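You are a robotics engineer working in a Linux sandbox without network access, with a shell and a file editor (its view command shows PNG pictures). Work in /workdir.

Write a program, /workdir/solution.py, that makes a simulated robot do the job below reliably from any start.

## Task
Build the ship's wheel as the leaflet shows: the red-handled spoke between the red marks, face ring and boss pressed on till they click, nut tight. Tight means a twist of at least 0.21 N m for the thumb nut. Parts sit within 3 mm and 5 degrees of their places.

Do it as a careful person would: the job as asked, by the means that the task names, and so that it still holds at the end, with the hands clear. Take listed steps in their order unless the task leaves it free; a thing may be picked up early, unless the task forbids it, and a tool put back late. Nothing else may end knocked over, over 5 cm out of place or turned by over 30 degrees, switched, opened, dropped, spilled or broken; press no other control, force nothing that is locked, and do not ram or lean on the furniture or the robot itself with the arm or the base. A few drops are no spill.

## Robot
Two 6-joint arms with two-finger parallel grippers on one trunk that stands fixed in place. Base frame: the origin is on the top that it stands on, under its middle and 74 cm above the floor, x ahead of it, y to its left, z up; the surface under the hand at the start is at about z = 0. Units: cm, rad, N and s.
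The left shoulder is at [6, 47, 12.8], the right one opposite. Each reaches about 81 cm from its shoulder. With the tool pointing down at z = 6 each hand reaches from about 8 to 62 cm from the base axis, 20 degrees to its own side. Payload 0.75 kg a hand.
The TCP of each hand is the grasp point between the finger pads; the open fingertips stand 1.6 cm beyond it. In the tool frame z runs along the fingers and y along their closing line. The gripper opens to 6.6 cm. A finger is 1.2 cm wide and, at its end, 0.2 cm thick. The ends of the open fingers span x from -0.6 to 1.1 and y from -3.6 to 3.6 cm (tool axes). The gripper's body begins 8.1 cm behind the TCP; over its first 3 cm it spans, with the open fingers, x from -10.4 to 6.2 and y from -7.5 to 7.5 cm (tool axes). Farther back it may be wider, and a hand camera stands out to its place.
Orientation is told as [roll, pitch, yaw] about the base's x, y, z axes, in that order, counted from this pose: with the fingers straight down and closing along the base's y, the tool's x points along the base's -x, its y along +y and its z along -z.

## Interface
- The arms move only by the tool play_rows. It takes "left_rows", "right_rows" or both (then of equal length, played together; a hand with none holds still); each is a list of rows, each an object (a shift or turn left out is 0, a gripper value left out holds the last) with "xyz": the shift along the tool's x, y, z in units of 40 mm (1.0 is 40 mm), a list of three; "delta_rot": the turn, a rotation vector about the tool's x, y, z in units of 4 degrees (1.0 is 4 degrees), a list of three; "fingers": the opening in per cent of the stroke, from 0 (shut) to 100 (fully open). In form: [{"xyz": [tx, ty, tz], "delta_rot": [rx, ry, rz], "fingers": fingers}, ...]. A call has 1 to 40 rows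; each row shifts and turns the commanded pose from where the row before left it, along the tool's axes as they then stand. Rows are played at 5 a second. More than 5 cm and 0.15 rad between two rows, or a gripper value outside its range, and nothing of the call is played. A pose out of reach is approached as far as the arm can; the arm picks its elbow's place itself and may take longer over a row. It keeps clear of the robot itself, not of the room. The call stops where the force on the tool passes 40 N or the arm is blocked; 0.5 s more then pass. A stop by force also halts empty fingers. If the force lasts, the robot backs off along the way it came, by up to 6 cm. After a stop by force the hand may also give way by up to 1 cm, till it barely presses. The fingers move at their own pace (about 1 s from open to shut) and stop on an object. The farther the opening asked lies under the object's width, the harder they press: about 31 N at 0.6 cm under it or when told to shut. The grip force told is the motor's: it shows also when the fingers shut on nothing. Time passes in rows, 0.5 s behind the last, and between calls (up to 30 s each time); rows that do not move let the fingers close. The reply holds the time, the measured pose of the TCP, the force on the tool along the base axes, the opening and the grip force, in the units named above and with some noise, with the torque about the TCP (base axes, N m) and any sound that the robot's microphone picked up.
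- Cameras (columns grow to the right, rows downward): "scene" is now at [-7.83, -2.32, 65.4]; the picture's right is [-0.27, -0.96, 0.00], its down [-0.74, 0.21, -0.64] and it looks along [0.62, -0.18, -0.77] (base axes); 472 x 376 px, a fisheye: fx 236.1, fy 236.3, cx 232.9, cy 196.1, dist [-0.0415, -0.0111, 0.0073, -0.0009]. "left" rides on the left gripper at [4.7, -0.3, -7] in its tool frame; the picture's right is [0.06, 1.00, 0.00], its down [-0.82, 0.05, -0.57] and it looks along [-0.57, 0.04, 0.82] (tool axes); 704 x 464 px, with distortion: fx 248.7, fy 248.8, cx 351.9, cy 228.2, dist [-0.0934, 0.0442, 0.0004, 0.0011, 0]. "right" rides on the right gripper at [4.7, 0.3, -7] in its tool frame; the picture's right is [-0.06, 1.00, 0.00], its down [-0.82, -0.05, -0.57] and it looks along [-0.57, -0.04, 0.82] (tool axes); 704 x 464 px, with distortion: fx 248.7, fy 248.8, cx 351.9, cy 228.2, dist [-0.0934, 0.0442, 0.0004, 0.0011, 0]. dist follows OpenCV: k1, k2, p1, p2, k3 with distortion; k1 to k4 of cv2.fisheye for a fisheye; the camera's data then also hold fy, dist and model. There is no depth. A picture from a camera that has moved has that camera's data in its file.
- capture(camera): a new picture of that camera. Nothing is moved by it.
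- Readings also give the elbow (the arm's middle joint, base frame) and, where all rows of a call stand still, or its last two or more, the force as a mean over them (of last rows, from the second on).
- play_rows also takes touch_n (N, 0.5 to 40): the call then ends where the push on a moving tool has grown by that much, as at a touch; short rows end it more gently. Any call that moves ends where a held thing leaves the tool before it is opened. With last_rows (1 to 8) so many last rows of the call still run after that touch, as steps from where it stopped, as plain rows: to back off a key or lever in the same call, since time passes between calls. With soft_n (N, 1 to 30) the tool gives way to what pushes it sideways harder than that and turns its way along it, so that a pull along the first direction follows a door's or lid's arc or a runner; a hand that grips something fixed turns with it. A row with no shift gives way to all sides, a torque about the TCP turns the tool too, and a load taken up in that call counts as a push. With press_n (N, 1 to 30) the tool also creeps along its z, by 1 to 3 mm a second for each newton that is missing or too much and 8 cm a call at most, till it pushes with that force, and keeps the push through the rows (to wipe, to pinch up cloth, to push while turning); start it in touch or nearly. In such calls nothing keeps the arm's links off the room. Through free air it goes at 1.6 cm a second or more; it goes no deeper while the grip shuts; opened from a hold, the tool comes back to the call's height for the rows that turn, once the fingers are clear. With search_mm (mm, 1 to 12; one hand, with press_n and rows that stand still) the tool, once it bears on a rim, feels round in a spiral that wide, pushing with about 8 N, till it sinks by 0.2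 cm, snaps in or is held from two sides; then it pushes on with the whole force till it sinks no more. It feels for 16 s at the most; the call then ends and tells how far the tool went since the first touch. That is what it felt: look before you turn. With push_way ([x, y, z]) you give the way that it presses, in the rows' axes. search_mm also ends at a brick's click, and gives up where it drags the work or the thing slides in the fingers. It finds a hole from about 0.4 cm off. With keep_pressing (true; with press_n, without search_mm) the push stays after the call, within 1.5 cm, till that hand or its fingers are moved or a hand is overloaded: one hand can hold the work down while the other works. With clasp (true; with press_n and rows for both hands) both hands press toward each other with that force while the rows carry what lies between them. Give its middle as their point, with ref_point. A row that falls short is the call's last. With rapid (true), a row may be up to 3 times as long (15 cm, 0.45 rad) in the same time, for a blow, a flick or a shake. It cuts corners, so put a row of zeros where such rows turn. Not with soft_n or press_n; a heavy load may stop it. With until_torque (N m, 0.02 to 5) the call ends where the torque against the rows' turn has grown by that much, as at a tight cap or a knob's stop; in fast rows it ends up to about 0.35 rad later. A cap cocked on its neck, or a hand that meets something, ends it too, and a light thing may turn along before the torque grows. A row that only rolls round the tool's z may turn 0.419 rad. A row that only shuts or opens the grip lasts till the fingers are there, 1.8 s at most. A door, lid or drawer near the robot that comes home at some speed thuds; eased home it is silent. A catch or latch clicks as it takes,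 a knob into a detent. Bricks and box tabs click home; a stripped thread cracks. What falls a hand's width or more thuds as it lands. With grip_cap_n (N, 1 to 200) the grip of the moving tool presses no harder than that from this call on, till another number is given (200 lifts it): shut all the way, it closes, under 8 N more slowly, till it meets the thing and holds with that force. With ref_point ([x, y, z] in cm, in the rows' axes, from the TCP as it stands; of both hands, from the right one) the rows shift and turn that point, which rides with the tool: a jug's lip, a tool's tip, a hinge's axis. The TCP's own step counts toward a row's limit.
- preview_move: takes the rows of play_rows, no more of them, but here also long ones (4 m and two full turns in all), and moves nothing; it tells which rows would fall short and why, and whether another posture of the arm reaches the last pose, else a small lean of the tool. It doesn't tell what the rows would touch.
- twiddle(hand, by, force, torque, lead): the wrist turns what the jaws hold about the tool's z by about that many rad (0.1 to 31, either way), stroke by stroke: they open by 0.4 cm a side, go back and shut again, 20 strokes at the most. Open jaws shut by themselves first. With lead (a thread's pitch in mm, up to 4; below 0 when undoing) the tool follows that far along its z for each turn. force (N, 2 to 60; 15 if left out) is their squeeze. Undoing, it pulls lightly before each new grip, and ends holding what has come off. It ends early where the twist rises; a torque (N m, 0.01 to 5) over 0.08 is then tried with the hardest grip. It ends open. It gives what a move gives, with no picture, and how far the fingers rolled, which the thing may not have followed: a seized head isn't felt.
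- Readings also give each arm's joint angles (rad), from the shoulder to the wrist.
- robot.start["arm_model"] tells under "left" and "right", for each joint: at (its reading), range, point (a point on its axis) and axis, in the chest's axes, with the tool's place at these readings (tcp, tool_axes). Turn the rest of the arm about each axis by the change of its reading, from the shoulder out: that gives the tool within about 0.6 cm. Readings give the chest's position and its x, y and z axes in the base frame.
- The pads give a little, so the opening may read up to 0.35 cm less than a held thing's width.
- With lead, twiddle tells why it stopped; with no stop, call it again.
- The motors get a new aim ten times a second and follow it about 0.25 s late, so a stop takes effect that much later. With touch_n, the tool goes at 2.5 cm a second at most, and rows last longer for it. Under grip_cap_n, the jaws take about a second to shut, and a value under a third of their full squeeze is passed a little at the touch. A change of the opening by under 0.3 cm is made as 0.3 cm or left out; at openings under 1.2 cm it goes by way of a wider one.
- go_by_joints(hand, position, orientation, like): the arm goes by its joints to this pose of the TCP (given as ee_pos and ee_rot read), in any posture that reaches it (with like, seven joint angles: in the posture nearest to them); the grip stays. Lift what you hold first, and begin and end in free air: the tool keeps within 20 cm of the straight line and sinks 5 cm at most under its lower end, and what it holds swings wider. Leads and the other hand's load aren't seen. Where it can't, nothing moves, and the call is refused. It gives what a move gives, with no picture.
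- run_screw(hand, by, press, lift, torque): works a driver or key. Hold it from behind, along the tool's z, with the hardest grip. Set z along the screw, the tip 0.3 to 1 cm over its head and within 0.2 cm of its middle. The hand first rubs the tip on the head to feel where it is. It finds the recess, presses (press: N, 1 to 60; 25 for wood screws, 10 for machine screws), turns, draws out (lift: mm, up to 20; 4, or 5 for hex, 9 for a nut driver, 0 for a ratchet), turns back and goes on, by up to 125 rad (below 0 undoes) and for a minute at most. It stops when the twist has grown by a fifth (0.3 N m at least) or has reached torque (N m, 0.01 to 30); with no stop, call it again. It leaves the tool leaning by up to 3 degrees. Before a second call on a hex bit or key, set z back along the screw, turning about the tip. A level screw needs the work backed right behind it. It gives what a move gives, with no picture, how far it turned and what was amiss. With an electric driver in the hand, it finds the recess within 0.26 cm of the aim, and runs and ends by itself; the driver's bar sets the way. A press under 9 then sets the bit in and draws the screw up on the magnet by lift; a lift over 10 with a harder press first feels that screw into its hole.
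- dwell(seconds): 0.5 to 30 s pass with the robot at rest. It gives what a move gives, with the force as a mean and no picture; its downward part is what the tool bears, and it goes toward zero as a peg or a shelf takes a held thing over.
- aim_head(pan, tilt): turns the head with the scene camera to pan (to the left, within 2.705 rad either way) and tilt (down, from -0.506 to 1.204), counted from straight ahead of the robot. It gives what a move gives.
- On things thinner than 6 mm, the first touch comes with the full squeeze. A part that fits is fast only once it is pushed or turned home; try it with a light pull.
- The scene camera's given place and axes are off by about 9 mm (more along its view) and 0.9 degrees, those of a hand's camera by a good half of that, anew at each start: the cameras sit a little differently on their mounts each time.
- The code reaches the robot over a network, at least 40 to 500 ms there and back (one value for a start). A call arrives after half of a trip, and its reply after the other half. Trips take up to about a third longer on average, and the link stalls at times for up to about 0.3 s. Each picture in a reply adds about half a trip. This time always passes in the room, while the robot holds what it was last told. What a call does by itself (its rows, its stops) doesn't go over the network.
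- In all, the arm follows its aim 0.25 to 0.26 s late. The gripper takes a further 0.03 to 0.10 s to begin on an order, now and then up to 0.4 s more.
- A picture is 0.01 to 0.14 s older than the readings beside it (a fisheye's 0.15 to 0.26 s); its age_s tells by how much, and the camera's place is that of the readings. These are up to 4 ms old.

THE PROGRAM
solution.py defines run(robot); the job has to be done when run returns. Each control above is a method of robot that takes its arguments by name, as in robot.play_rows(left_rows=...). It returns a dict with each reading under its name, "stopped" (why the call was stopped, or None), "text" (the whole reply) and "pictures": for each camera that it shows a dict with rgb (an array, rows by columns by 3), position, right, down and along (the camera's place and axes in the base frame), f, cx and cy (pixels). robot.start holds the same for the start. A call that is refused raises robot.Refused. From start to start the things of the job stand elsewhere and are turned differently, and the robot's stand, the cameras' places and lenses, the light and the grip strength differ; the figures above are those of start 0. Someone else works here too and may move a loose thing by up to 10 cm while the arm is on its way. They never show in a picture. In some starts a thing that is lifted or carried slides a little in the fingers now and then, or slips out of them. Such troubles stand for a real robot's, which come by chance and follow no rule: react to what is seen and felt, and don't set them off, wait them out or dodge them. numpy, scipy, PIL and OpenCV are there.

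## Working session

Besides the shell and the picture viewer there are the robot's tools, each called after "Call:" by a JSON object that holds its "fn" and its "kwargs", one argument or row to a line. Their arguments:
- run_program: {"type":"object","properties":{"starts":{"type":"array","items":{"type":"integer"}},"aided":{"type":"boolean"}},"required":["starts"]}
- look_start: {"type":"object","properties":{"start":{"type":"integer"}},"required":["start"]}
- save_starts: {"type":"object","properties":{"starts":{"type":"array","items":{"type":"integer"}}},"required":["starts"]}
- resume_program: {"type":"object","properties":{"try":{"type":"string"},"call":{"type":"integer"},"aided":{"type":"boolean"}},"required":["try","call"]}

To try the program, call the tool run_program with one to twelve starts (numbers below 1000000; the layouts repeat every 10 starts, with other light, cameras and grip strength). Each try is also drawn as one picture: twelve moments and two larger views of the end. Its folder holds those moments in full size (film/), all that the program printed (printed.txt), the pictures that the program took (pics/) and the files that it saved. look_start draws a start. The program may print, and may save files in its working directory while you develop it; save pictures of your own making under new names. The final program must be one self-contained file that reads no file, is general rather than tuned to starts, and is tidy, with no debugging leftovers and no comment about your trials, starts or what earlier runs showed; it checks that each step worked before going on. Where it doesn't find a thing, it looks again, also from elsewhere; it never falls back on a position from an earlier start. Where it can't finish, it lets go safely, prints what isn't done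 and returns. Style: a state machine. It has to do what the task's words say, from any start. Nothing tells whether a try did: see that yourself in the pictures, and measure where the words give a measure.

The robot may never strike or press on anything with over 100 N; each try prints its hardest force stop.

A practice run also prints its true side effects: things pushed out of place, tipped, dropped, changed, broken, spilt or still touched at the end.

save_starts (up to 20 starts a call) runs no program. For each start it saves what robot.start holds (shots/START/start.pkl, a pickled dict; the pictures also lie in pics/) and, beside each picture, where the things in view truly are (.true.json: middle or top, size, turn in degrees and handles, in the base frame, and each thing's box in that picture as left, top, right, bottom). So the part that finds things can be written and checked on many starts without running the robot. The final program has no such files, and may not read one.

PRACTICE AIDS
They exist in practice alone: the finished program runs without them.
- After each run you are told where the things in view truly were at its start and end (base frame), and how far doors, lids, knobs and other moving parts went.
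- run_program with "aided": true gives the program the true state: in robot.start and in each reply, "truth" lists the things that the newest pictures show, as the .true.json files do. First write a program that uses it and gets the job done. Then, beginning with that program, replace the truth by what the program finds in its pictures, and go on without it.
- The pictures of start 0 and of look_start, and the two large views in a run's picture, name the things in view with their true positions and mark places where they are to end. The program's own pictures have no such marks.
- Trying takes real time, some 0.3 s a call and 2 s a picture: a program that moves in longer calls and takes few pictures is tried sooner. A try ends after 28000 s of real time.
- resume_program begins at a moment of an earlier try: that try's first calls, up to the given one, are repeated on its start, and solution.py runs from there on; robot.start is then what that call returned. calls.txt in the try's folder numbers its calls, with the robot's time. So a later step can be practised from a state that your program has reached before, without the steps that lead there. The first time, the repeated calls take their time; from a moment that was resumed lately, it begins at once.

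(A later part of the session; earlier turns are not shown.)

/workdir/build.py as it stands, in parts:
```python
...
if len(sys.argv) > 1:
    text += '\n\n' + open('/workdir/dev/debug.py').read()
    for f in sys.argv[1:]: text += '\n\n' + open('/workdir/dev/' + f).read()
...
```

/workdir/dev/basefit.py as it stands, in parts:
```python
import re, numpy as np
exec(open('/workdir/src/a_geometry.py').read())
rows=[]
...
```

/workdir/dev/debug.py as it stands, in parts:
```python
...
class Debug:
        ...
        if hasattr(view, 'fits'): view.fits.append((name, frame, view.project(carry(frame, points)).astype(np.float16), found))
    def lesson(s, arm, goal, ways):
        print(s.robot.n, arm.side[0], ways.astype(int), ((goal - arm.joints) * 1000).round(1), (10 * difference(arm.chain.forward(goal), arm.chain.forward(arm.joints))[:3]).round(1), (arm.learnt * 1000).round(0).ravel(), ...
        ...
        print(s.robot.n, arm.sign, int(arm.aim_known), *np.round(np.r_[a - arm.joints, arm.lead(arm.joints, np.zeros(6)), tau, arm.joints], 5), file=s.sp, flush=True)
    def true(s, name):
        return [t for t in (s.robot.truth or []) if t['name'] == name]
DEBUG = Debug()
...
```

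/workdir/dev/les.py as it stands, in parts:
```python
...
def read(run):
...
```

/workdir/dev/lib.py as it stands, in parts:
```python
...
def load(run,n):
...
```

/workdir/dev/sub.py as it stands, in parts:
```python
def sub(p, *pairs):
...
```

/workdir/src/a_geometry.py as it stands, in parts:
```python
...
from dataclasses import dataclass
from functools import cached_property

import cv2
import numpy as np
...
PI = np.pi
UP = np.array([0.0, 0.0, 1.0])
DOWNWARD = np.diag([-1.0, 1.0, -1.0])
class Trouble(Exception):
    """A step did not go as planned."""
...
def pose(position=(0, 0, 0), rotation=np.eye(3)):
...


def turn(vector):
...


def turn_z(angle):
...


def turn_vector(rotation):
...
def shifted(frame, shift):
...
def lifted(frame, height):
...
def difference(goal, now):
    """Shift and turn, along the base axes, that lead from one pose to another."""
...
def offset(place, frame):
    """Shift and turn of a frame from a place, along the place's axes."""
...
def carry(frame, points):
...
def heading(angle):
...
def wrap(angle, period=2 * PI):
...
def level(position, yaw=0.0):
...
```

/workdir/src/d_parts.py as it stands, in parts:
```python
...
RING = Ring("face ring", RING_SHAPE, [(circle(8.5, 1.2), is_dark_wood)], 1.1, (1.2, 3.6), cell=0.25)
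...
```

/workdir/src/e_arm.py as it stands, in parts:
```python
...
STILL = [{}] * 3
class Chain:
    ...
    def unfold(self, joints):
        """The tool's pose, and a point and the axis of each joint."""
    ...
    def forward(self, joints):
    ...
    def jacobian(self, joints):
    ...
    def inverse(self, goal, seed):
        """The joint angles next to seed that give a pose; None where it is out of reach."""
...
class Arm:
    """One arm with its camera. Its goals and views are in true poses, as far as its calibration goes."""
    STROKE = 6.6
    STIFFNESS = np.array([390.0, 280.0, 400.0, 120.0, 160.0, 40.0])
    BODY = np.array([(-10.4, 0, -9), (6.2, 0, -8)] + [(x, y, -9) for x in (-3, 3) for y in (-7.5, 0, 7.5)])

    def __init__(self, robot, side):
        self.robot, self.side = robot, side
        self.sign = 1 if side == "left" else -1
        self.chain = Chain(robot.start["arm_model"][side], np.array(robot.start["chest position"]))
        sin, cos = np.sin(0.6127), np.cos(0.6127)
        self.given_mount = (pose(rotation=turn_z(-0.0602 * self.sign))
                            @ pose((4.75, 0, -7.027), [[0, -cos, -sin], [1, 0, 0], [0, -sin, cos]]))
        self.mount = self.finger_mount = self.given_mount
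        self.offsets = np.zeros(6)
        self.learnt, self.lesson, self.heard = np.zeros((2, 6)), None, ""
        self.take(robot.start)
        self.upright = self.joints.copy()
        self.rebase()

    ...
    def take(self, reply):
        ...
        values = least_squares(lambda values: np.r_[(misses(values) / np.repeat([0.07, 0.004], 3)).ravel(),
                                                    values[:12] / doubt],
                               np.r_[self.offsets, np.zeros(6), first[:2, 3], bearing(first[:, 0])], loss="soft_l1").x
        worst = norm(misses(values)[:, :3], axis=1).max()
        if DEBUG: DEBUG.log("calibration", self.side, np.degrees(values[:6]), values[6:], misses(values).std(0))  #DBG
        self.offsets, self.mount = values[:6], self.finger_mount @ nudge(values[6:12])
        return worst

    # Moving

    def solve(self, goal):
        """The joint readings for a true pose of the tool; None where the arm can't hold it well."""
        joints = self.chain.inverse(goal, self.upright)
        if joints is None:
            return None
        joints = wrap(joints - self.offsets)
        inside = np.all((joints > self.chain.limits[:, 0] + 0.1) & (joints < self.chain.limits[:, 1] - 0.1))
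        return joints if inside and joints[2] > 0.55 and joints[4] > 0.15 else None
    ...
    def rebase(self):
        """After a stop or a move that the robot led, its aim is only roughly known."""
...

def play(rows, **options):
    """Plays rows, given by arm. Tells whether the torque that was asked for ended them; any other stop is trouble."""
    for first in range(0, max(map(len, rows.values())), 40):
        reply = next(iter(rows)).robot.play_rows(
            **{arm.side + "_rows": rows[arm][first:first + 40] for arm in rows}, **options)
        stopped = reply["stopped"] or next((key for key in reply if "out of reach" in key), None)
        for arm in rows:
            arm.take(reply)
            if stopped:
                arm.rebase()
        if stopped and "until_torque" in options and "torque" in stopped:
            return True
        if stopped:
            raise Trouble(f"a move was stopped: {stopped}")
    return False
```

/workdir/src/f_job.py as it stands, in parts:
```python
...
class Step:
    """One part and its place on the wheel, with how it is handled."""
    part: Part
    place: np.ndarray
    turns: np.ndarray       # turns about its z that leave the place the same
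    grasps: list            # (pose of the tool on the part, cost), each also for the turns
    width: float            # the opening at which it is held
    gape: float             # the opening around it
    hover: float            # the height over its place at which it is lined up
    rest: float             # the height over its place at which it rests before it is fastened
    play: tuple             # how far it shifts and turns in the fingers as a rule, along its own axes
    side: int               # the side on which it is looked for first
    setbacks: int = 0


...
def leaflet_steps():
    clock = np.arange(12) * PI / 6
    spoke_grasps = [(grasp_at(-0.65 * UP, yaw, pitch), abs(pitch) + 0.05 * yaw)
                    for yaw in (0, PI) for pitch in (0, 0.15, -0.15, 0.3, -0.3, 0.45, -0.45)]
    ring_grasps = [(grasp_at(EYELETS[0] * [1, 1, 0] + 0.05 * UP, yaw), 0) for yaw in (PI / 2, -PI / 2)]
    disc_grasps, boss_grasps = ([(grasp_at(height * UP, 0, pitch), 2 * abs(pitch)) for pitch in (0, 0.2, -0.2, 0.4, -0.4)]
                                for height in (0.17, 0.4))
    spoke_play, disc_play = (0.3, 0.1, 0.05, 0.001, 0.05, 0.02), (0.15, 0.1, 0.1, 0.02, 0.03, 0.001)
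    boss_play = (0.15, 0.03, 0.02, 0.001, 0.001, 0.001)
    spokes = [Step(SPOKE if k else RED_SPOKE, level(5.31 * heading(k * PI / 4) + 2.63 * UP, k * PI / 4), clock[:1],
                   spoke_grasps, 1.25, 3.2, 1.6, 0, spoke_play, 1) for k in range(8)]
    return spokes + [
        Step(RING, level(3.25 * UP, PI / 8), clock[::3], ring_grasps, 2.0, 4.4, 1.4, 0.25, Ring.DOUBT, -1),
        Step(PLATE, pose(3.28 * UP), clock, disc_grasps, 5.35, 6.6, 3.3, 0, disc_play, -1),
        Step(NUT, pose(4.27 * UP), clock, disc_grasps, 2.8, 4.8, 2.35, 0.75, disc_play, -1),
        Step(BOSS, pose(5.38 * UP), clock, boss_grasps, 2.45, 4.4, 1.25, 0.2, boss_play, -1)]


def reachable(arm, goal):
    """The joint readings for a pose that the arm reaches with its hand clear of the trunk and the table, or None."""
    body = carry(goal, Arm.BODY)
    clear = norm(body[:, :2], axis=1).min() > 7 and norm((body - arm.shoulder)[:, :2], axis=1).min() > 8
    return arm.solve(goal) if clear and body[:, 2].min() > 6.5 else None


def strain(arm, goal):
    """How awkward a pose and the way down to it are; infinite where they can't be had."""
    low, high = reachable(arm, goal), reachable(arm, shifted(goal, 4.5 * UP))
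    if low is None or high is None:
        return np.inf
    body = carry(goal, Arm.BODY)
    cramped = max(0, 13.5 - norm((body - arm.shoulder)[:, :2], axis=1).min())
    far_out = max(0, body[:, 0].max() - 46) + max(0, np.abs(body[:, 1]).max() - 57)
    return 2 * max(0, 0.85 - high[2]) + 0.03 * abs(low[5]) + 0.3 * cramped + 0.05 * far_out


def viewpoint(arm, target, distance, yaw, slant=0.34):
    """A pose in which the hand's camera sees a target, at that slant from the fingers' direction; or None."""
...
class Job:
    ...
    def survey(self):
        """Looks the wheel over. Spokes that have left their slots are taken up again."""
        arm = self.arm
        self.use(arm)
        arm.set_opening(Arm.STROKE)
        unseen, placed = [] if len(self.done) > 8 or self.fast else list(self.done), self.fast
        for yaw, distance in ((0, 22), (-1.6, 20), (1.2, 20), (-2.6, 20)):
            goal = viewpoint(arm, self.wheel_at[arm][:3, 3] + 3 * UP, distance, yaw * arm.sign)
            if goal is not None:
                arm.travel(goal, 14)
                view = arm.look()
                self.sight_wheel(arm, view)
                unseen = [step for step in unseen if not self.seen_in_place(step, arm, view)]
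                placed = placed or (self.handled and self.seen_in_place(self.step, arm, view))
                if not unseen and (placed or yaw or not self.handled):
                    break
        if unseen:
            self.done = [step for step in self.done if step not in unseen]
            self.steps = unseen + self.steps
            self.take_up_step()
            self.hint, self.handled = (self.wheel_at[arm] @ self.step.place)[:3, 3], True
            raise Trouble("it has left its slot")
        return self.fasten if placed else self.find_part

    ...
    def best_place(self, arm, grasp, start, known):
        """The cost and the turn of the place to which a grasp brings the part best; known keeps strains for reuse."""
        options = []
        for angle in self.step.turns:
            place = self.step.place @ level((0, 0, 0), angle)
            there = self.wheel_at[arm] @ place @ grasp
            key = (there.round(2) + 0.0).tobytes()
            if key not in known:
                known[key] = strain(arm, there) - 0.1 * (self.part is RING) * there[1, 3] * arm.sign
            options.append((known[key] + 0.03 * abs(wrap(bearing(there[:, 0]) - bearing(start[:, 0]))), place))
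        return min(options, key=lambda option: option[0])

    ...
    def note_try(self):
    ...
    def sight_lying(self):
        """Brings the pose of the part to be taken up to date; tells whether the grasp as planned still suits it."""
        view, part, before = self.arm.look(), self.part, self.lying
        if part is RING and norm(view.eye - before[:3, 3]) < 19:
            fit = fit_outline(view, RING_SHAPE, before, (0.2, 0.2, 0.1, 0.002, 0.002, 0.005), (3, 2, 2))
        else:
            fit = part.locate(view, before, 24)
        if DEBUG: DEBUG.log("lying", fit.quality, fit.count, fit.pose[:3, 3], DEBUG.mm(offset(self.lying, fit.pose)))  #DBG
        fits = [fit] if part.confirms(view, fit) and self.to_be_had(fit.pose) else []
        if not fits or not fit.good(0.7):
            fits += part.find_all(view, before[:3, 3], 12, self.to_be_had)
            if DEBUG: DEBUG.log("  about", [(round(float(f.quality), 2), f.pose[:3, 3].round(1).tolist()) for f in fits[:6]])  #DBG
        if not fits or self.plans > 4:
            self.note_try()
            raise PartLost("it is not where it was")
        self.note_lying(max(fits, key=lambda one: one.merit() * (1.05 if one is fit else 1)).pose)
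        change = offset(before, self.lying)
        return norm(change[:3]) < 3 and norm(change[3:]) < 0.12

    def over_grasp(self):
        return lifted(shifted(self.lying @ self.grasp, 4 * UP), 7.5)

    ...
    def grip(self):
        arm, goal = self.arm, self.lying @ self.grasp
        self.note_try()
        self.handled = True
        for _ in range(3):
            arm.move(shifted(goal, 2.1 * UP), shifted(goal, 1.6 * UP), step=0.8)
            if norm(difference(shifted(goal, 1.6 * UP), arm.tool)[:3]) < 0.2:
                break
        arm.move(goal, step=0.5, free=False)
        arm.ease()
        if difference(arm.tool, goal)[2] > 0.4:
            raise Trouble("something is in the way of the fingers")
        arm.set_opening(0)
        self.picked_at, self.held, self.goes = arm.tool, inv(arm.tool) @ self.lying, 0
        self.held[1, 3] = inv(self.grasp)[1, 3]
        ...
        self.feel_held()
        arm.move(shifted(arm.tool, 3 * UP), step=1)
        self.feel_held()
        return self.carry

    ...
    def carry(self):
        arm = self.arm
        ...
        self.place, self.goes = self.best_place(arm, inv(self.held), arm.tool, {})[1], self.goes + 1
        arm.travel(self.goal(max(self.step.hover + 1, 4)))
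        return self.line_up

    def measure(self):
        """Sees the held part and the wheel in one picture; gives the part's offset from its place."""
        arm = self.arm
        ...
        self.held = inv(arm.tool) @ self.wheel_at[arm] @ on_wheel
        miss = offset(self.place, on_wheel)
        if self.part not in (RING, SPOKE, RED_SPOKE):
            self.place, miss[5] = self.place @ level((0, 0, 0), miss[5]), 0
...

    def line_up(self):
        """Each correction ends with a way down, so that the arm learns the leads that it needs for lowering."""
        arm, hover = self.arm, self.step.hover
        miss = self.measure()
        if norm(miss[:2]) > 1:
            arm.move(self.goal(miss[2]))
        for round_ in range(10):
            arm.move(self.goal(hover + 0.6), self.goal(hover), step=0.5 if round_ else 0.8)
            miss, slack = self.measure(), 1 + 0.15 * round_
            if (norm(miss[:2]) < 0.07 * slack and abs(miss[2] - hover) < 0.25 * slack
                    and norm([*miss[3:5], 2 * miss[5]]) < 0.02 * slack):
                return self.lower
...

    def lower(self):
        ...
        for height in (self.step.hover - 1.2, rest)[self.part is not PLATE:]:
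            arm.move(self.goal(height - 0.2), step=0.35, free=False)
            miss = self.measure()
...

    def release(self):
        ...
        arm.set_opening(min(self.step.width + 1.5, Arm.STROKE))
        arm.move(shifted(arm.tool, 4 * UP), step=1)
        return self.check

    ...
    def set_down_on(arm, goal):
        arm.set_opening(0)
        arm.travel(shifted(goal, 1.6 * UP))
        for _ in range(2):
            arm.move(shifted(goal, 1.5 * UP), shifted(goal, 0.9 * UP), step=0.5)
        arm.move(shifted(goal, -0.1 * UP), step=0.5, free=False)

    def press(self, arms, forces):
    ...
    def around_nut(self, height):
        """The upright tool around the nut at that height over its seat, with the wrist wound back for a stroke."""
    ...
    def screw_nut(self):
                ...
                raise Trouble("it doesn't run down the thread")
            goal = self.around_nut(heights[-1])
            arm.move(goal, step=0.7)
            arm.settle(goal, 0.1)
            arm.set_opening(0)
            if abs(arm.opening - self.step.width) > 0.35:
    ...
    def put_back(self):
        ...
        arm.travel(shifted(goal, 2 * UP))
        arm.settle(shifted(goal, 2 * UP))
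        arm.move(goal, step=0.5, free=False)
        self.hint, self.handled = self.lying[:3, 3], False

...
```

```bash
cd /workdir && export OMP_NUM_THREADS=1 OPENBLAS_NUM_THREADS=1 && cat > dev/y5b.py <<'E'
import pickle, glob, numpy as np
np.set_printoptions(precision=2, suppress=True, linewidth=200)
SAG=np.array([0,0.5,0.22,0.65,0.33,0]);FR=np.array([3.3,5.7,3,3.4,3.8,3.3]);LOAD=np.array([0,0.33,0.165,0,0,0])
G={}
for f in glob.glob('/workdir/runs/02[12]_*/rec.pkl'):
    for r in pickle.load(open(f,'rb')):
        lev=(np.cross(r['P'][5]-r['P'],[0,0,-1])*r['A']).sum(1); mv=(r['q']-r['before'])*1000; w=np.sign(mv)
        res=(r['aim']-r['q'])*1000-(-SAG*lev+w*(FR+LOAD*abs(lev)))
        G.setdefault((f,r['side'],r['n']),[]).append((res,w*(abs(mv)>1.5),r['J'],mv))
for j in range(6):
    a=[];al=[]
    for g in G.values():
        for way in (1,-1):
            x=[r[0][j] for r in g if r[1][j]==way]; al+=x
            a+=list(zip(x[:-1],x[1:]))
    a=np.array(a); print(j,len(a),'std %.2f mean %.2f corr %.2f'%(np.std(al),np.mean(al),np.corrcoef(a.T)[0,1]))
E=np.array([r[2][:3]@(r[0]*abs(r[1]))/100 for g in G.values() for r in g if (r[1][1:4]!=0).all()]); print(len(E),E.std(0),np.percentile(np.linalg.norm(E[:,:2],axis=1),[50,80,95,99]))
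E
python3 dev/y5b.py; grep -E "^[-0-9.]+ 12 " runs/020_start33/pre.txt | sed -E 's/"right hand would fall short: row ([0-9]+).*/\1/' | cut -c1-24 | paste - - - - -; sed -n 1,152p src/c_models.py | grep -n -i -E "SHAPE =|PIN|EYE|TOP|slot|def |class " | head -50
```

```text
0 455 std 1.54 mean -0.11 corr 0.07
1 465 std 7.45 mean 0.22 corr -0.01
2 537 std 3.56 mean 0.08 corr 0.03
3 498 std 2.55 mean 0.49 corr 0.07
4 533 std 3.43 mean 0.06 corr -0.10
5 505 std 3.22 mean -0.18 corr 0.07
470 [0.51 0.59 3.19] [0.54 0.85 1.36 2.1 ]
0 12 -0.4 'every row is 	0 12 -0.2 'every row is 	0 12 0 'every row is in 	0 12 0.2 'every row is i	0 12 0.4 'every row is i
0.8 12 -0.4 35	0.8 12 -0.2 38	0.8 12 0 37	0.8 12 0.2 37	0.8 12 0.4 37
1.57 12 -0.4 35	1.57 12 -0.2 35	1.57 12 0 36	1.57 12 0.2 36	1.57 12 0.4 35
2.4 12 -0.4 38	2.4 12 -0.2 39	2.4 12 0 39	2.4 12 0.2 36	2.4 12 0.4 32
2.9 12 -0.4 'every row i	2.9 12 -0.2 'every row i	2.9 12 0 'every row is i	2.9 12 0.2 'every row is	2.9 12 0.4 29
-0.8 12 -0.4 33	-0.8 12 -0.2 36	-0.8 12 0 37	-0.8 12 0.2 37	-0.8 12 0.4 36
-1.57 12 -0.4 35	-1.57 12 -0.2 36	-1.57 12 0 36	-1.57 12 0.2 35	-1.57 12 0.4 36
-2.4 12 -0.4 39	-2.4 12 -0.2 38	-2.4 12 0 38	-2.4 12 0.2 39	-2.4 12 0.4 34
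5:def line_edge(start, end, count):
11:def arc_edge(radius, height, count, start=0.0, end=2 * PI, middle=(0, 0)):
17:def circle(radius, height, count=24):
21:def moved(frame, outline):
25:def unobstructed(outline, eye, filled, distances):
26:    """The part of an outline from which the way to the eye is free."""
27:    ways = outline[:, None, :3] + distances[:, None] * unit(eye - outline[:, :3])[:, None]
31:class Turned:
38:    def __init__(self, section, creases, spacing, smooth=False, further=(), lathe=np.eye(4)):
54:    def filled(self, points):
60:    def outline(self, eye):
61:        edges, spot = [self.fixed], carry(inv(self.lathe), eye)
69:        return unobstructed(moved(self.lathe, np.vstack(edges)), eye, self.filled, np.geomspace(0.08, 3, 16))
72:class Dome(Turned):
75:    def __init__(self, section):
79:    def outline(self, eye):
80:        towards = unit(self.cloud.mean(0) - eye)
82:        rays = (self.cloud - eye) / ((self.cloud - eye) @ towards)[:, None]
86:class WheelShape:
87:    """The wheel back and the parts (shape, place) that are on it; x runs along the slot between the red marks.
91:    OUTER, INNER, HUB, POST, BASE, SLOT = 9.6, 7.43, 3.0, 1.2, 10.0, 0.65
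92:    TOP, SLOT_FLOOR, FLOOR, STUD_TOP, PIN_TOP, PIN_CIRCLE = 3.25, 2.07, 1.13, 6.0, 4.1, 8.52
94:    PIN = Turned([(0, 0), (0.285, 0), (0.285, 0.7), (0.2, 0.85), (0, 0.85)], [(0.285, 0)], 0.15, smooth=True)
97:    def __init__(self, parts=()):
100:                 arc_edge(self.HUB, self.TOP, 3, half - 0.1, half + 0.1),
101:                 arc_edge(self.HUB, self.SLOT_FLOOR, 3, -0.15, 0.15),
102:                 arc_edge(self.POST, self.TOP + 0.07, 3, -half, half), arc_edge(self.BASE, -0.1, 5, -half, half)]
104:            gap = np.arcsin((self.SLOT + 0.15) / radius)
105:            edges += [arc_edge(radius, self.TOP, 12, gap, self.PITCH - gap),
106:                      arc_edge(radius, self.SLOT_FLOOR, 2, -0.04, 0.04)]
107:        for y in (self.SLOT, -self.SLOT):
108:            edges += [line_edge((self.INNER, y, self.TOP), (self.OUTER, y, self.TOP), 7),
109:                      line_edge((self.INNER, y, self.SLOT_FLOOR), (self.OUTER, y, self.SLOT_FLOOR), 4),
110:                      line_edge((1.6, y, self.TOP), (self.HUB - 0.1, y, self.TOP), 4)]
112:        pins = [self.PIN_CIRCLE * heading(half + k * PI / 2) + self.TOP * UP for k in range(4)]
113:        self.pieces = [(self.PIN, pose(pin)) for pin in pins] + [(self.STUD, pose((0, 0, 3.3)))]
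118:    def filled(self, points):
122:        slotted = (aside < self.SLOT + 0.03) & (radius > self.POST - 0.03)
124:        result = points[..., 2] < np.where(raised, np.where(slotted, self.SLOT_FLOOR, self.TOP), floor)
129:    def outline(self, eye):
130:        if norm(eye - self.recent[0]) > 0.3:
131:            edges = [moved(place, shape.outline(carry(inv(place), eye))[::3 if shape in (PLATE_SHAPE, NUT_SHAPE) else 1])
134:            self.recent = (eye, unobstructed(np.vstack([self.fixed] + edges), eye, self.filled, distances))
138:EYELETS = [WheelShape.PIN_CIRCLE * heading(k * PI / 2) + 1.27 * UP for k in range(4)]
139:SPOKE_SHAPE = Turned(
144:RING_SHAPE = Turned(
147:    further=[arc_edge(radius, eyelet[2], 10, middle=eyelet) for eyelet in EYELETS for radius in (0.335, 0.575)])
148:PLATE_SHAPE = Turned([(0.445, 0), (2.8, 0), (2.8, 0.78), (2.6, 1), (0.445, 1), (0.445, 0)],
150:NUT_SHAPE = Turned([(0.4, 0), (1.48, 0), (1.48, 1), (0.4, 1), (0.4, 0)],
152:BOSS_SHAPE = Dome([(0, 0), (1.29, 0), (1.29, 0.91), (1.13, 1.25), (0.89, 1.5), (0.45, 1.65), (0, 1.7)])
```

```bash
cd /workdir && sed -n 91,96p src/c_models.py; sed -n 138,152p src/c_models.py; cat dev/sub.py dev/lg.sh; grep -h -A14 "== lower" runs/014_start24/log.txt | head -60 | cut -c1-170
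```

```text
    OUTER, INNER, HUB, POST, BASE, SLOT = 9.6, 7.43, 3.0, 1.2, 10.0, 0.65
    TOP, SLOT_FLOOR, FLOOR, STUD_TOP, PIN_TOP, PIN_CIRCLE = 3.25, 2.07, 1.13, 6.0, 4.1, 8.52
    PITCH = PI / 4
    PIN = Turned([(0, 0), (0.285, 0), (0.285, 0.7), (0.2, 0.85), (0, 0.85)], [(0.285, 0)], 0.15, smooth=True)
    STUD = Turned([(0, 0), (0.4, 0), (0.4, 2.55), (0.3, 2.7), (0, 2.7)], [(0.4, 0), (0.3, 2.7)], 0.2, smooth=True)

EYELETS = [WheelShape.PIN_CIRCLE * heading(k * PI / 2) + 1.27 * UP for k in range(4)]
SPOKE_SHAPE = Turned(
    [(0, 0), (0.54, 0), (0.56, 1.95), (0.72, 2.23), (0.71, 2.46), (0.51, 2.79), (0.6, 3.34), (0.72, 4.03),
     (0.58, 4.86), (0.51, 5.35), (0.73, 5.68), (0.72, 5.81), (0.55, 6.09), (0.56, 8.75), (0.73, 8.75), (0.73, 9.11),
     (0.45, 9.55), (0.57, 10.34), (0.68, 11.31), (0.73, 12.06), (0.64, 12.8), (0.36, 13.26), (0, 13.26)],
    [(0.54, 0), (0.73, 8.75), (0.36, 13.26)], 0.15, smooth=True, lathe=pose((-4.03, 0, 0), turn([0, PI / 2, 0])))
RING_SHAPE = Turned(
    [(7.4, 0), (9.6, 0), (9.6, 0.9), (9.3, 1.2), (7.7, 1.2), (7.4, 0.9), (7.4, 0)],
    [(9.6, 0), (7.4, 0), (9.6, 0.9), (7.4, 0.9), (9.3, 1.2), (7.7, 1.2)], 0.6,
    further=[arc_edge(radius, eyelet[2], 10, middle=eyelet) for eyelet in EYELETS for radius in (0.335, 0.575)])
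PLATE_SHAPE = Turned([(0.445, 0), (2.8, 0), (2.8, 0.78), (2.6, 1), (0.445, 1), (0.445, 0)],
                     [(2.8, 0), (2.8, 0.78), (2.6, 1), (0.445, 1), (0.445, 0)], 0.15)
NUT_SHAPE = Turned([(0.4, 0), (1.48, 0), (1.48, 1), (0.4, 1), (0.4, 0)],
                   [(1.48, 0), (1.48, 1), (0.4, 1), (0.4, 0)], 0.12)
BOSS_SHAPE = Dome([(0, 0), (1.29, 0), (1.29, 0.91), (1.13, 1.25), (0.89, 1.5), (0.45, 1.65), (0, 1.7)])
def sub(p, *pairs):
    p='/workdir/'+p; s=open(p).read()
    for a,b in pairs:
        assert s.count(a)==1,(p,a,s.count(a))
        s=s.replace(a,b)
    open(p,'w').write(s)
#!/bin/bash
# lg.sh RUN FROM TO : log lines between two views
awk -v a=$2 -v b=$3 '{match($0,/v[0-9]+\]/); v=substr($0,RSTART+1,RLENGTH-2)+0; if(RSTART&&v>=a&&v<=b) print}' /workdir/runs/${1/_/_start}/log.txt | grep -v -E "${4:-wheel 0|slid\?}" | cut -c1-190
[62 145 v21] == lower red-handled spoke 12 left
[64 148 v22]   slid? 0.506 0.695 [-1.7 -0.1  1.7  0.   3.9 -0.1]
[64 148 v22] held 0.695 167 [-2.6 -0.1  0.5 -0.2  7.4  0.2]
[64 148 v22] wheel 0.782 294 [-0.3 -0.1  0.1 -0.  -0.   0. ] T[25.2, 8.2, 3.1] 86/0
[64 148 v22]   off [-1.6  0.7  5.5  0.2  7.2 -0.1] T[-7.8, 0.5, 2.9] 84/98
[66 151 v23]   slid? 0.585 0.653 [ 1.2  0.1  0.  -0.  -0.3  0.1]
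[66 151 v23] held 0.653 173 [-1.2 -0.1  0.8 -0.2  4.3  0.3]
[66 151 v23] wheel 0.771 280 [ 0.1  0.2 -0.2  0.  -0.  -0. ] T[25.2, 8.2, 3.1] 86/0
[66 151 v23]   off [ 0.4 -0.8  2.2 -0.4  3.9  0.1] T[-7.8, 0.6, 2.8] 85/94
[66 151 v23] == release red-handled spoke 12 left
[69 156 v23] == check red-handled spoke 12 left
[70 156 v24] wheel 0.826 357 [ 0.1 -0.1 -0.1 -0.   0.1 -0. ] T[25.2, 8.2, 3.1] 86/0
[70 156 v24] in place? red-handled spoke 0.733 236 [-1.1 -0.9  0.6 -0.   1.  -0.1] T[-7.8, 0.6, 2.6] 86/90
[70 156 v24] == fasten red-handled spoke 12 left
[70 156 v24] == find_part spoke 11 left
--
[90 206 v28] == lower spoke 11 left
[92 209 v29]   slid? 0.514 0.554 [-0.4 -0.   0.9 -0.   0.6  0. ]
[92 209 v29] held 0.514 183 [-2.1  0.   0.6  0.1  2.7 -0.1]
[92 209 v29] wheel 0.778 284 [ 0.  -0.2 -0.1  0.1 -0.   0. ] T[25.2, 8.2, 3.1] 86/0
[92 209 v29]   off [-0.5  0.1 -0.6  0.   0.  -0. ] T[-5.9, -5.1, 2.6] 131/90
[92 209 v29] == release spoke 11 left
[95 215 v29] == check spoke 11 left
[96 215 v30] wheel 0.827 371 [-0.2 -0.  -0.2 -0.1  0.  -0.1] T[25.2, 8.2, 3.1] 86/0
[96 215 v30] in place? spoke 0.714 231 [ 0.4  0.2 -0.9 -0.   0.9  0. ] T[-5.9, -5.1, 2.6] 131/90
[96 215 v30] == fasten spoke 11 left
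[96 215 v30] == find_part spoke 10 left
[100 226 v31] found [(0.9, [28.5, 43.1, 1.7]), (0.82, [28.5, 50.8, 1.7]), (0.77, [28.5, 35.3, 1.9])]
[100 226 v31] == plan_grasp spoke 10 left
[100 226 v31] grasp left 0.078 [ 0. -0. -1.] 0.0
[100 226 v31] == approach spoke 10 left
--
[114 256 v35] == lower spoke 10 left
[116 259 v36]   slid? 0.591 0.608 [-0.4 -0.   0.4 -0.   0.2  0. ]
[116 259 v36] held 0.591 176 [-1.7  0.   0.5  0.1  3.1  0.2]
[116 259 v36] wheel 0.771 280 [-0.1 -0.1 -0.   0.1  0.   0.1] T[25.2, 8.2, 3.1] 86/0
[116 259 v36]   off [-0.3  0.4 -0.5  0.   0.5  0.1] T[-0.6, -7.8, 2.6] 176/90
[116 259 v36] == release spoke 10 left
[119 265 v36] == check spoke 10 left
[120 265 v37] wheel 0.864 369 [ 0.1 -0.2 -0.2 -0.2  0.1  0. ] T[25.2, 8.2, 3.1] 86/0
[120 265 v37] in place? spoke 0.639 233 [ 0.4  0.4 -1.4  0.   0.7 -0.1] T[-0.6, -7.7, 2.6] 176/90
[120 265 v37] == fasten spoke 10 left
[120 265 v37] == find_part spoke 9 left
[124 274 v38] found [(0.83, [28.5, 43.0, 1.8]), (0.8, [28.5, 50.7, 1.8]), (0.63, [28.6, 27.9, 0.5])]
[124 274 v38] == plan_grasp spoke 9 left
[124 274 v38] grasp left 0.037 [-0.  0. -1.] 0.0
[124 274 v38] == approach spoke 9 left
--
[140 308 v42] == lower spoke 9 left
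[142 311 v43]   slid? 0.539 0.572 [-0.8  0.9 -1.   0.  -2.2 -1. ]
[142 311 v43] held 0.539 178 [-1.9 -0.   1.1 -0.   2.7  0.6]
[142 311 v43] wheel 0.739 253 [-0.2 -0.  -0.2  0.   0.1 -0. ] T[25.2, 8.2, 3.1] 86/0
[142 311 v43]   off [ 0.4  0.3  0.8 -0.1  2.   1. ] T[5.1, -5.9, 2.7] -139/92
[142 311 v43] == release spoke 9 left
[145 316 v43] == check spoke 9 left
[146 316 v44] wheel 0.871 333 [-0.  -0.3  0.2 -0.  -0.1  0.1] T[25.2, 8.2, 3.1] 86/0
[146 316 v44] in place? spoke 0.638 235 [ 0.5  1.  -0.5 -0.   1.   0.1] T[5.1, -5.9, 2.6] -138/90
[146 316 v44] == fasten spoke 9 left
[146 316 v44] == find_part spoke 8 left
[150 325 v45] found [(0.85, [28.6, 50.7, 1.8]), (0.6, [28.6, 27.9, 0.7]), (0.57, [34.0, 27.6, -0.5])]
```

```bash
cd /workdir && export OMP_NUM_THREADS=1 OPENBLAS_NUM_THREADS=1 && cp -r src tmp/src_v3 && python3 - <<'E'
exec(open('/workdir/dev/sub.py').read())
s=open('src/e_arm.py').read()
i=s.index('    # Moving\n'); 
new='''    # Reach

    def solve(self, goal, margin=0.0):
        """The joint readings for a true pose of the tool, that far from the joints' limits and from a stretched arm."""
        joints = self.chain.inverse(goal, self.upright)
        if joints is None:
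            return None
        joints = wrap(joints - self.offsets)
        room = np.r_[joints - self.chain.limits[:, 0], self.chain.limits[:, 1] - joints, joints[2] - 0.4, joints[4] - 0.05]
        return joints if room.min() > margin else None

    def crowding(self, joints):
        """By how much hand or elbow come nearer than they should to the arm's base, the trunk or the wall on the left."""
        tool, points, _ = self.chain.unfold(joints)
        hand, elbow = carry(tool, self.HAND), points[2]
        from_base = np.maximum(np.abs(hand - self.shoulder)[:, :2].max(1) - 9.3, hand[:, 2] - 10.5).min()
        return max(0, 1.5 - from_base, 9.5 - norm(hand[:, :2], axis=1).min(), hand[:, 1].max() - 58, elbow[1] - 51)

    def reach(self, goal):
        """The joint readings for a pose that the arm can work in, with the hand's body clear of the table; or None."""
        joints = self.solve(goal, 0.15)
        clear = joints is not None and self.crowding(joints) < 2.5 and carry(goal, self.BODY)[:, 2].min() > 6.5
        return joints if clear else None

    def over(self, frame, height):
        """The pose at that height over a frame, or as high over it as the arm reaches."""
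        higher = (lifted(frame, reached) for reached in np.arange(height, frame[2, 3], -1.5))
        return next((one for one in higher if self.solve(one, 0.1) is not None), frame)

    def path_to(self, goals, step):
        """Joint readings along straight lines through the goals."""
        path = [self.joints]
        for goal in goals:
            first, last = path[-1], self.solve(goal)
            if last is None:
                raise Trouble(f"the {self.side} hand can't reach {goal[:3, 3].round()}")
            start = self.chain.forward(first + self.offsets)[:3, 3]
            count = int(max(norm(goal[:3, 3] - start) / step, np.abs(last - first).max() / 0.13)) + 1
            for share in np.arange(1, count + 1) / count:
                between = first + share * (last - first) + self.offsets
                frame = pose(start + share * (goal[:3, 3] - start), self.chain.forward(between)[:3, :3])
                solved = self.chain.inverse(frame, between)
                path.append((between if solved is None else solved) - self.offsets)
        return path

    # The motors' aim

    def led(self, joints, ways=0):
        """The aim that holds the joints at these angles against their load, or brings them there those ways."""
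        _, points, axes = self.chain.unfold(joints)
        levers = (np.cross(UP, points[5] - points) * axes).sum(1)
        return joints - self.SAG * levers + ways * (self.FRICTION + self.LOAD_FRICTION * np.abs(levers))

    def note_stop(self):
        """After a stop, the aim is only roughly known."""
        self.aim = self.chain.forward(self.led(self.joints))

    def rows_to(self, aims, least=1):
        """Rows that lead the aim through the given joint angles, at least so many for each."""
        rows = []
        for aim in map(self.chain.forward, aims):
            step = inv(self.aim) @ aim
            spin = turn_vector(step[:3, :3])
            count = max(least, int(max(norm(step[:3, 3]) / 4.8, norm(spin) / 0.145)) + 1)
            rows += [{"xyz": (turn(-spin * i / count) @ step[:3, 3] / count / 4).tolist(),
                      "delta_rot": (np.degrees(spin) / count / 4).tolist()} for i in range(count)]
            self.aim = aim
        return rows

    def rows_to_push(self, force, count):
        """Rows that bring the tool's push on what it rests on to that many newtons, straight down."""
        give = self.chain.jacobian(self.joints)[:3].T @ (-force * UP) / 100 / self.STIFFNESS
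        return self.rows_to([self.led(self.joints, np.clip(give / 0.01, -1, 1)) + give], count)

    def rows_to_roll(self, angle, step):
        """Rows that only roll the wrist, by about that step each."""
        count = int(abs(angle) / step) + 1
        self.aim = self.aim @ pose(rotation=turn_z(angle))
        return [{"delta_rot": [0, 0, np.degrees(angle) / count / 4]}] * count

    def aim_at(self, angles):
        """Sets the aim to near joint angles. Going by the joints does that exactly, while rows let it drift."""
        aim = self.chain.forward(angles)
        try:
            self.take(self.robot.go_by_joints(
                hand=self.side, position=aim[:3, 3].tolist(), like=np.insert(angles, 2, 0).tolist(),
                orientation=Rotation.from_matrix(aim[:3, :3] @ DOWNWARD).as_euler("xyz").tolist()))
        except self.robot.Refused:
            play({self: self.rows_to([angles], 2)})
        self.aim = aim
        if self.reply["stopped"]:
            self.note_stop()
            raise Trouble(f"a move was stopped: {self.reply['stopped']}")

    # Moving

    def ease(self):
        """Stays where it is, and takes the push and the twist off what the tool touches."""
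        self.aim_at(self.led(self.joints))

    def move(self, goal, step=3.0):
        """Goes to a near pose in exact, straight steps, once the motors have taken up the joints' friction.

        On the way down it ends where something holds the tool back.
        """
        path = self.path_to([goal], step)
        for joints, ahead in zip(path, path[1:2] + path[1:]):
            change = ahead - self.joints
            self.aim_at(self.led(joints, np.sign(change) * (np.abs(change) > 0.001)))
            if DEBUG: DEBUG.step(self, joints, change)  #DBG
            if joints is ahead and step < 1 and self.chain.forward(self.joints)[2, 3] > self.chain.forward(joints)[2, 3] + 0.45:
                break

    def settle(self, goal, tolerance):
        """Goes to a near pose and corrects what is left, going by the readings."""
        for _ in range(3):
            if norm(difference(goal, self.tool)[:3]) > tolerance:
                self.move(goal)

    def rise(self, height):
        if self.tool[2, 3] < height - 1:
            self.move(self.over(self.tool, height))

    def travel(self, goal, height=11.0):
        """Goes to a pose at the given height; where the direct way is crowded, also by way of the open table."""
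        self.rise(height)
        self.ease()
        over = self.over(goal, height)
        detour = [shifted(end, np.r_[(33, 36 * self.sign) - end[:2, 3], 0]) for end in (self.tool, over)]
        path = self.path_to([over], 3)
        around = self.path_to([frame for frame in detour if self.solve(frame) is not None] + [over], 3)
        if max(map(self.crowding, around)) + 0.5 < max(map(self.crowding, path)):
            path = around
        play({self: self.rows_to([self.led(joints) for joints in path[1:]])})
        self.move(goal)

    def set_opening(self, opening):
        play({self: [{"fingers": 100 * opening / self.STROKE}] * 2})

    def push(self, force):
        play({self: self.rows_to_push(force, 4) + STILL})


'''
j=s.index('def play(rows')
s=s[:i]+new+s[j:]
open('src/e_arm.py','w').write(s)
sub('src/e_arm.py',
('''    BODY = np.array([(-10.4, 0, -9), (6.2, 0, -8)] + [(x, y, -9) for x in (-3, 3) for y in (-7.5, 0, 7.5)])
''','''    SAG = np.array([0, 0.5, 0.22, 0.65, 0.33, 0]) / 1000
    FRICTION = np.array([3.3, 5.7, 3, 3.4, 3.8, 3.3]) / 1000
    LOAD_FRICTION = np.array([0, 0.33, 0.165, 0, 0, 0]) / 1000
    BODY = np.array([(-10.4, 0, -9), (6.2, 0, -8)] + [(x, y, -9) for x in (-3, 3) for y in (-7.5, 7.5)])
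    HAND = np.vstack([BODY] + [[(x, y, -1), (1.3 * x, 1.3 * y, -6.5)] for x in (-3, 3) for y in (-6, 6)])
'''),
('''        self.offsets = np.zeros(6)
        self.learnt, self.lesson, self.heard = np.zeros((2, 6)), None, ""
''','''        self.offsets, self.heard = np.zeros(6), ""
'''),
('''        self.upright = self.joints.copy()
        self.rebase()''','''        self.upright = self.joints.copy()
        self.note_stop()'''),
('arm.rebase()','arm.note_stop()'))
sub('src/f_job.py',
('''    turns: np.ndarray       # turns about its z that leave the place the same
''','''    turns: np.ndarray       # turns about its z that leave the place the same
    rolls: tuple            # the same about its x
'''),
('''level(5.31 * heading(k * PI / 4) + 2.63 * UP, k * PI / 4), clock[:1],
                   spoke_grasps, 1.25, 3.2, 1.6, 0, spoke_play, 1) for k in range(8)]''',
'''level(5.37 * heading(k * PI / 4) + 2.63 * UP, k * PI / 4), clock[:1],
                   (0, 0.15, -0.15, 0.3, -0.3), spoke_grasps, 1.25, 3.2, 1.7, 0, spoke_play, 1) for k in range(8)]'''),
('clock[::3], ring_grasps','clock[::3], (0,), ring_grasps'),
('pose(3.28 * UP), clock, disc','pose(3.28 * UP), clock, (0,), disc'),
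('pose(4.27 * UP), clock, disc','pose(4.27 * UP), clock, (0,), disc'),
('pose(5.38 * UP), clock, boss','pose(5.38 * UP), clock, (0,), boss'),
('''def reachable(arm, goal):
    """The joint readings for a pose that the arm reaches with its hand clear of the trunk and the table, or None."""
    body = carry(goal, Arm.BODY)
    clear = norm(body[:, :2], axis=1).min() > 7 and norm((body - arm.shoulder)[:, :2], axis=1).min() > 8
    return arm.solve(goal) if clear and body[:, 2].min() > 6.5 else None


''',''),
('''    low, high = reachable(arm, goal), reachable(arm, shifted(goal, 4.5 * UP))
    if low is None or high is None:
        return np.inf
    body = carry(goal, Arm.BODY)
    cramped = max(0, 13.5 - norm((body - arm.shoulder)[:, :2], axis=1).min())
    far_out = max(0, body[:, 0].max() - 46) + max(0, np.abs(body[:, 1]).max() - 57)
    return 2 * max(0, 0.85 - high[2]) + 0.03 * abs(low[5]) + 0.3 * cramped + 0.05 * far_out
''','''    low, high = arm.reach(goal), arm.reach(shifted(goal, 5 * UP))
    if low is None or high is None:
        return np.inf
    far_ahead = max(0, carry(goal, Arm.BODY)[:, 0].max() - 46)
    return 2 * max(0, 0.85 - high[2]) + 0.03 * abs(low[5]) + 0.8 * arm.crowding(low) + 0.05 * far_ahead
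'''),
('''        body = carry(goal, Arm.BODY)
        if (reachable(arm, goal) is not None and body[:, 0].max() < 54
                and norm((body - arm.shoulder)[:, :2], axis=1).min() > 12):
            return goal
''','''        joints = arm.reach(goal)
        if joints is not None and arm.crowding(joints) < 0.5 and carry(goal, Arm.BODY)[:, 0].max() < 54:
            return goal
'''),
('''        for angle in self.step.turns:
            place = self.step.place @ level((0, 0, 0), angle)
            there = self.wheel_at[arm] @ place @ grasp
            key = (there.round(2) + 0.0).tobytes()
            if key not in known:
                known[key] = strain(arm, there) - 0.1 * (self.part is RING) * there[1, 3] * arm.sign
''','''        for angle, roll in product(self.step.turns, self.step.rolls):
            place = self.step.place @ pose(rotation=turn_z(angle) @ turn([roll, 0, 0]))
            there = self.wheel_at[arm] @ place @ grasp
            key = (there.round(2) + 0.0).tobytes()
            if key not in known:
                known[key] = strain(arm, there) + 3 * abs(roll) - 0.1 * (self.part is RING) * there[1, 3] * arm.sign
'''),
('''        arm = self.arm
        if self.part is RING:
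            goal = viewpoint(arm, self.lying[:3, 3], 21''','''        arm = self.arm
        self.note_try()
        if self.part is RING:
            goal = viewpoint(arm, self.lying[:3, 3], 21'''),
('''        if not fits or self.plans > 4:
            self.note_try()
            raise''','''        if not fits or self.plans > 4:
            raise'''),
('''        self.note_try()
        self.handled = True
        for _ in range(3):
            arm.move(shifted(goal, 2.1 * UP), shifted(goal, 1.6 * UP), step=0.8)
            if norm(difference(shifted(goal, 1.6 * UP), arm.tool)[:3]) < 0.2:
                break
        arm.move(goal, step=0.5, free=False)
''','''        self.handled = True
        arm.settle(shifted(goal, 1.9 * UP), 0.2)
        arm.move(goal, step=0.7)
'''),
('arm.move(shifted(arm.tool, 3 * UP), step=1)','arm.move(shifted(arm.tool, 2.8 * UP))'),
('arm.travel(self.goal(max(self.step.hover + 1, 4)))','arm.travel(self.goal(5))'),
('''        miss = offset(self.place, on_wheel)
        if self.part not in''','''        miss = difference(on_wheel, self.place)
        if self.part not in'''),
('''        """Each correction ends with a way down, so that the arm learns the leads that it needs for lowering."""
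        arm, hover = self.arm, self.step.hover
        miss = self.measure()
        if norm(miss[:2]) > 1:
            arm.move(self.goal(miss[2]))
        for round_ in range(10):
            arm.move(self.goal(hover + 0.6), self.goal(hover), step=0.5 if round_ else 0.8)
''','''        arm, hover = self.arm, self.step.hover
        miss = self.measure()
        if norm(miss[:2]) > 2.5:
            raise Trouble("its place has moved")
        if norm(miss[:2]) > 0.8:
            arm.move(self.goal(miss[2]))
        for round_ in range(10):
            arm.move(self.goal(hover))
'''),
('norm(miss[:2]) < 0.07 * slack and','norm(miss[:2]) < 0.08 * slack and'),
('arm.move(self.goal(height - 0.2), step=0.35, free=False)','arm.move(self.goal(height - 0.15), step=0.9)'),
('''        arm.move(shifted(arm.tool, 4 * UP), step=1)
        return self.check''','''        arm.move(shifted(arm.tool, 4 * UP))
        return self.check'''),
('''        arm.travel(shifted(goal, 1.6 * UP))
        for _ in range(2):
            arm.move(shifted(goal, 1.5 * UP), shifted(goal, 0.9 * UP), step=0.5)
        arm.move(shifted(goal, -0.1 * UP), step=0.5, free=False)
''','''        arm.travel(shifted(goal, 1.2 * UP))
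        arm.move(shifted(goal, -0.1 * UP), step=0.7)
'''),
('''            goal = self.around_nut(heights[-1])
            arm.move(goal, step=0.7)
            arm.settle(goal, 0.1)
''','''            arm.settle(self.around_nut(heights[-1]), 0.1)
'''),
('''        arm.move(shifted(arm.tool, 4 * UP), step=1)
        if not self.fast:''','''        arm.move(shifted(arm.tool, 4 * UP))
        if not self.fast:'''),
('''        arm.settle(shifted(goal, 2 * UP))
        arm.move(goal, step=0.5, free=False)
''','''        arm.move(goal, step=0.7)
'''))
sub('src/a_geometry.py',('from functools import cached_property\n','from functools import cached_property\nfrom itertools import product\n'))
s=open('dev/debug.py').read()
i=s.index('    def lesson('); j=s.index('    def true(')
s=s[:i]+'''    def step(s, arm, goal, change):
        print(s.robot.n, arm.side[0], (change * 1000).round(0), ((arm.joints - goal) * 1000).round(0), (10 * difference(arm.chain.forward(arm.joints), arm.chain.forward(goal))[:3]).round(1), file=s.les, flush=True)
'''+s[j:]
open('dev/debug.py','w').write(s)
E
grep -n "note_try\|tries_at\|self.tried" src/f_job.py
```

```text
89:        self.tried, self.plans, self.goes, self.twist = [], 0, 0, 0
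247:                self.note_lying(max(fits, key=lambda fit: fit.merit() / (1 + len(self.tries_at(fit.pose)))).pose)
252:    def tries_at(self, frame):
254:        return [axes for spot, axes in self.tried if norm((spot - frame[:3, 3])[:2]) < 2]
287:                    cost += 0.7 * sum(norm(axes - start[:3, :3]) < 0.8 for axes in self.tries_at(lying))
296:        self.tried.append((self.lying[:3, 3], np.eye(3)))
299:    def note_try(self):
300:        self.tried.append((self.lying[:3, 3], (self.lying @ self.grasp)[:3, :3]))
325:        self.note_try()
```

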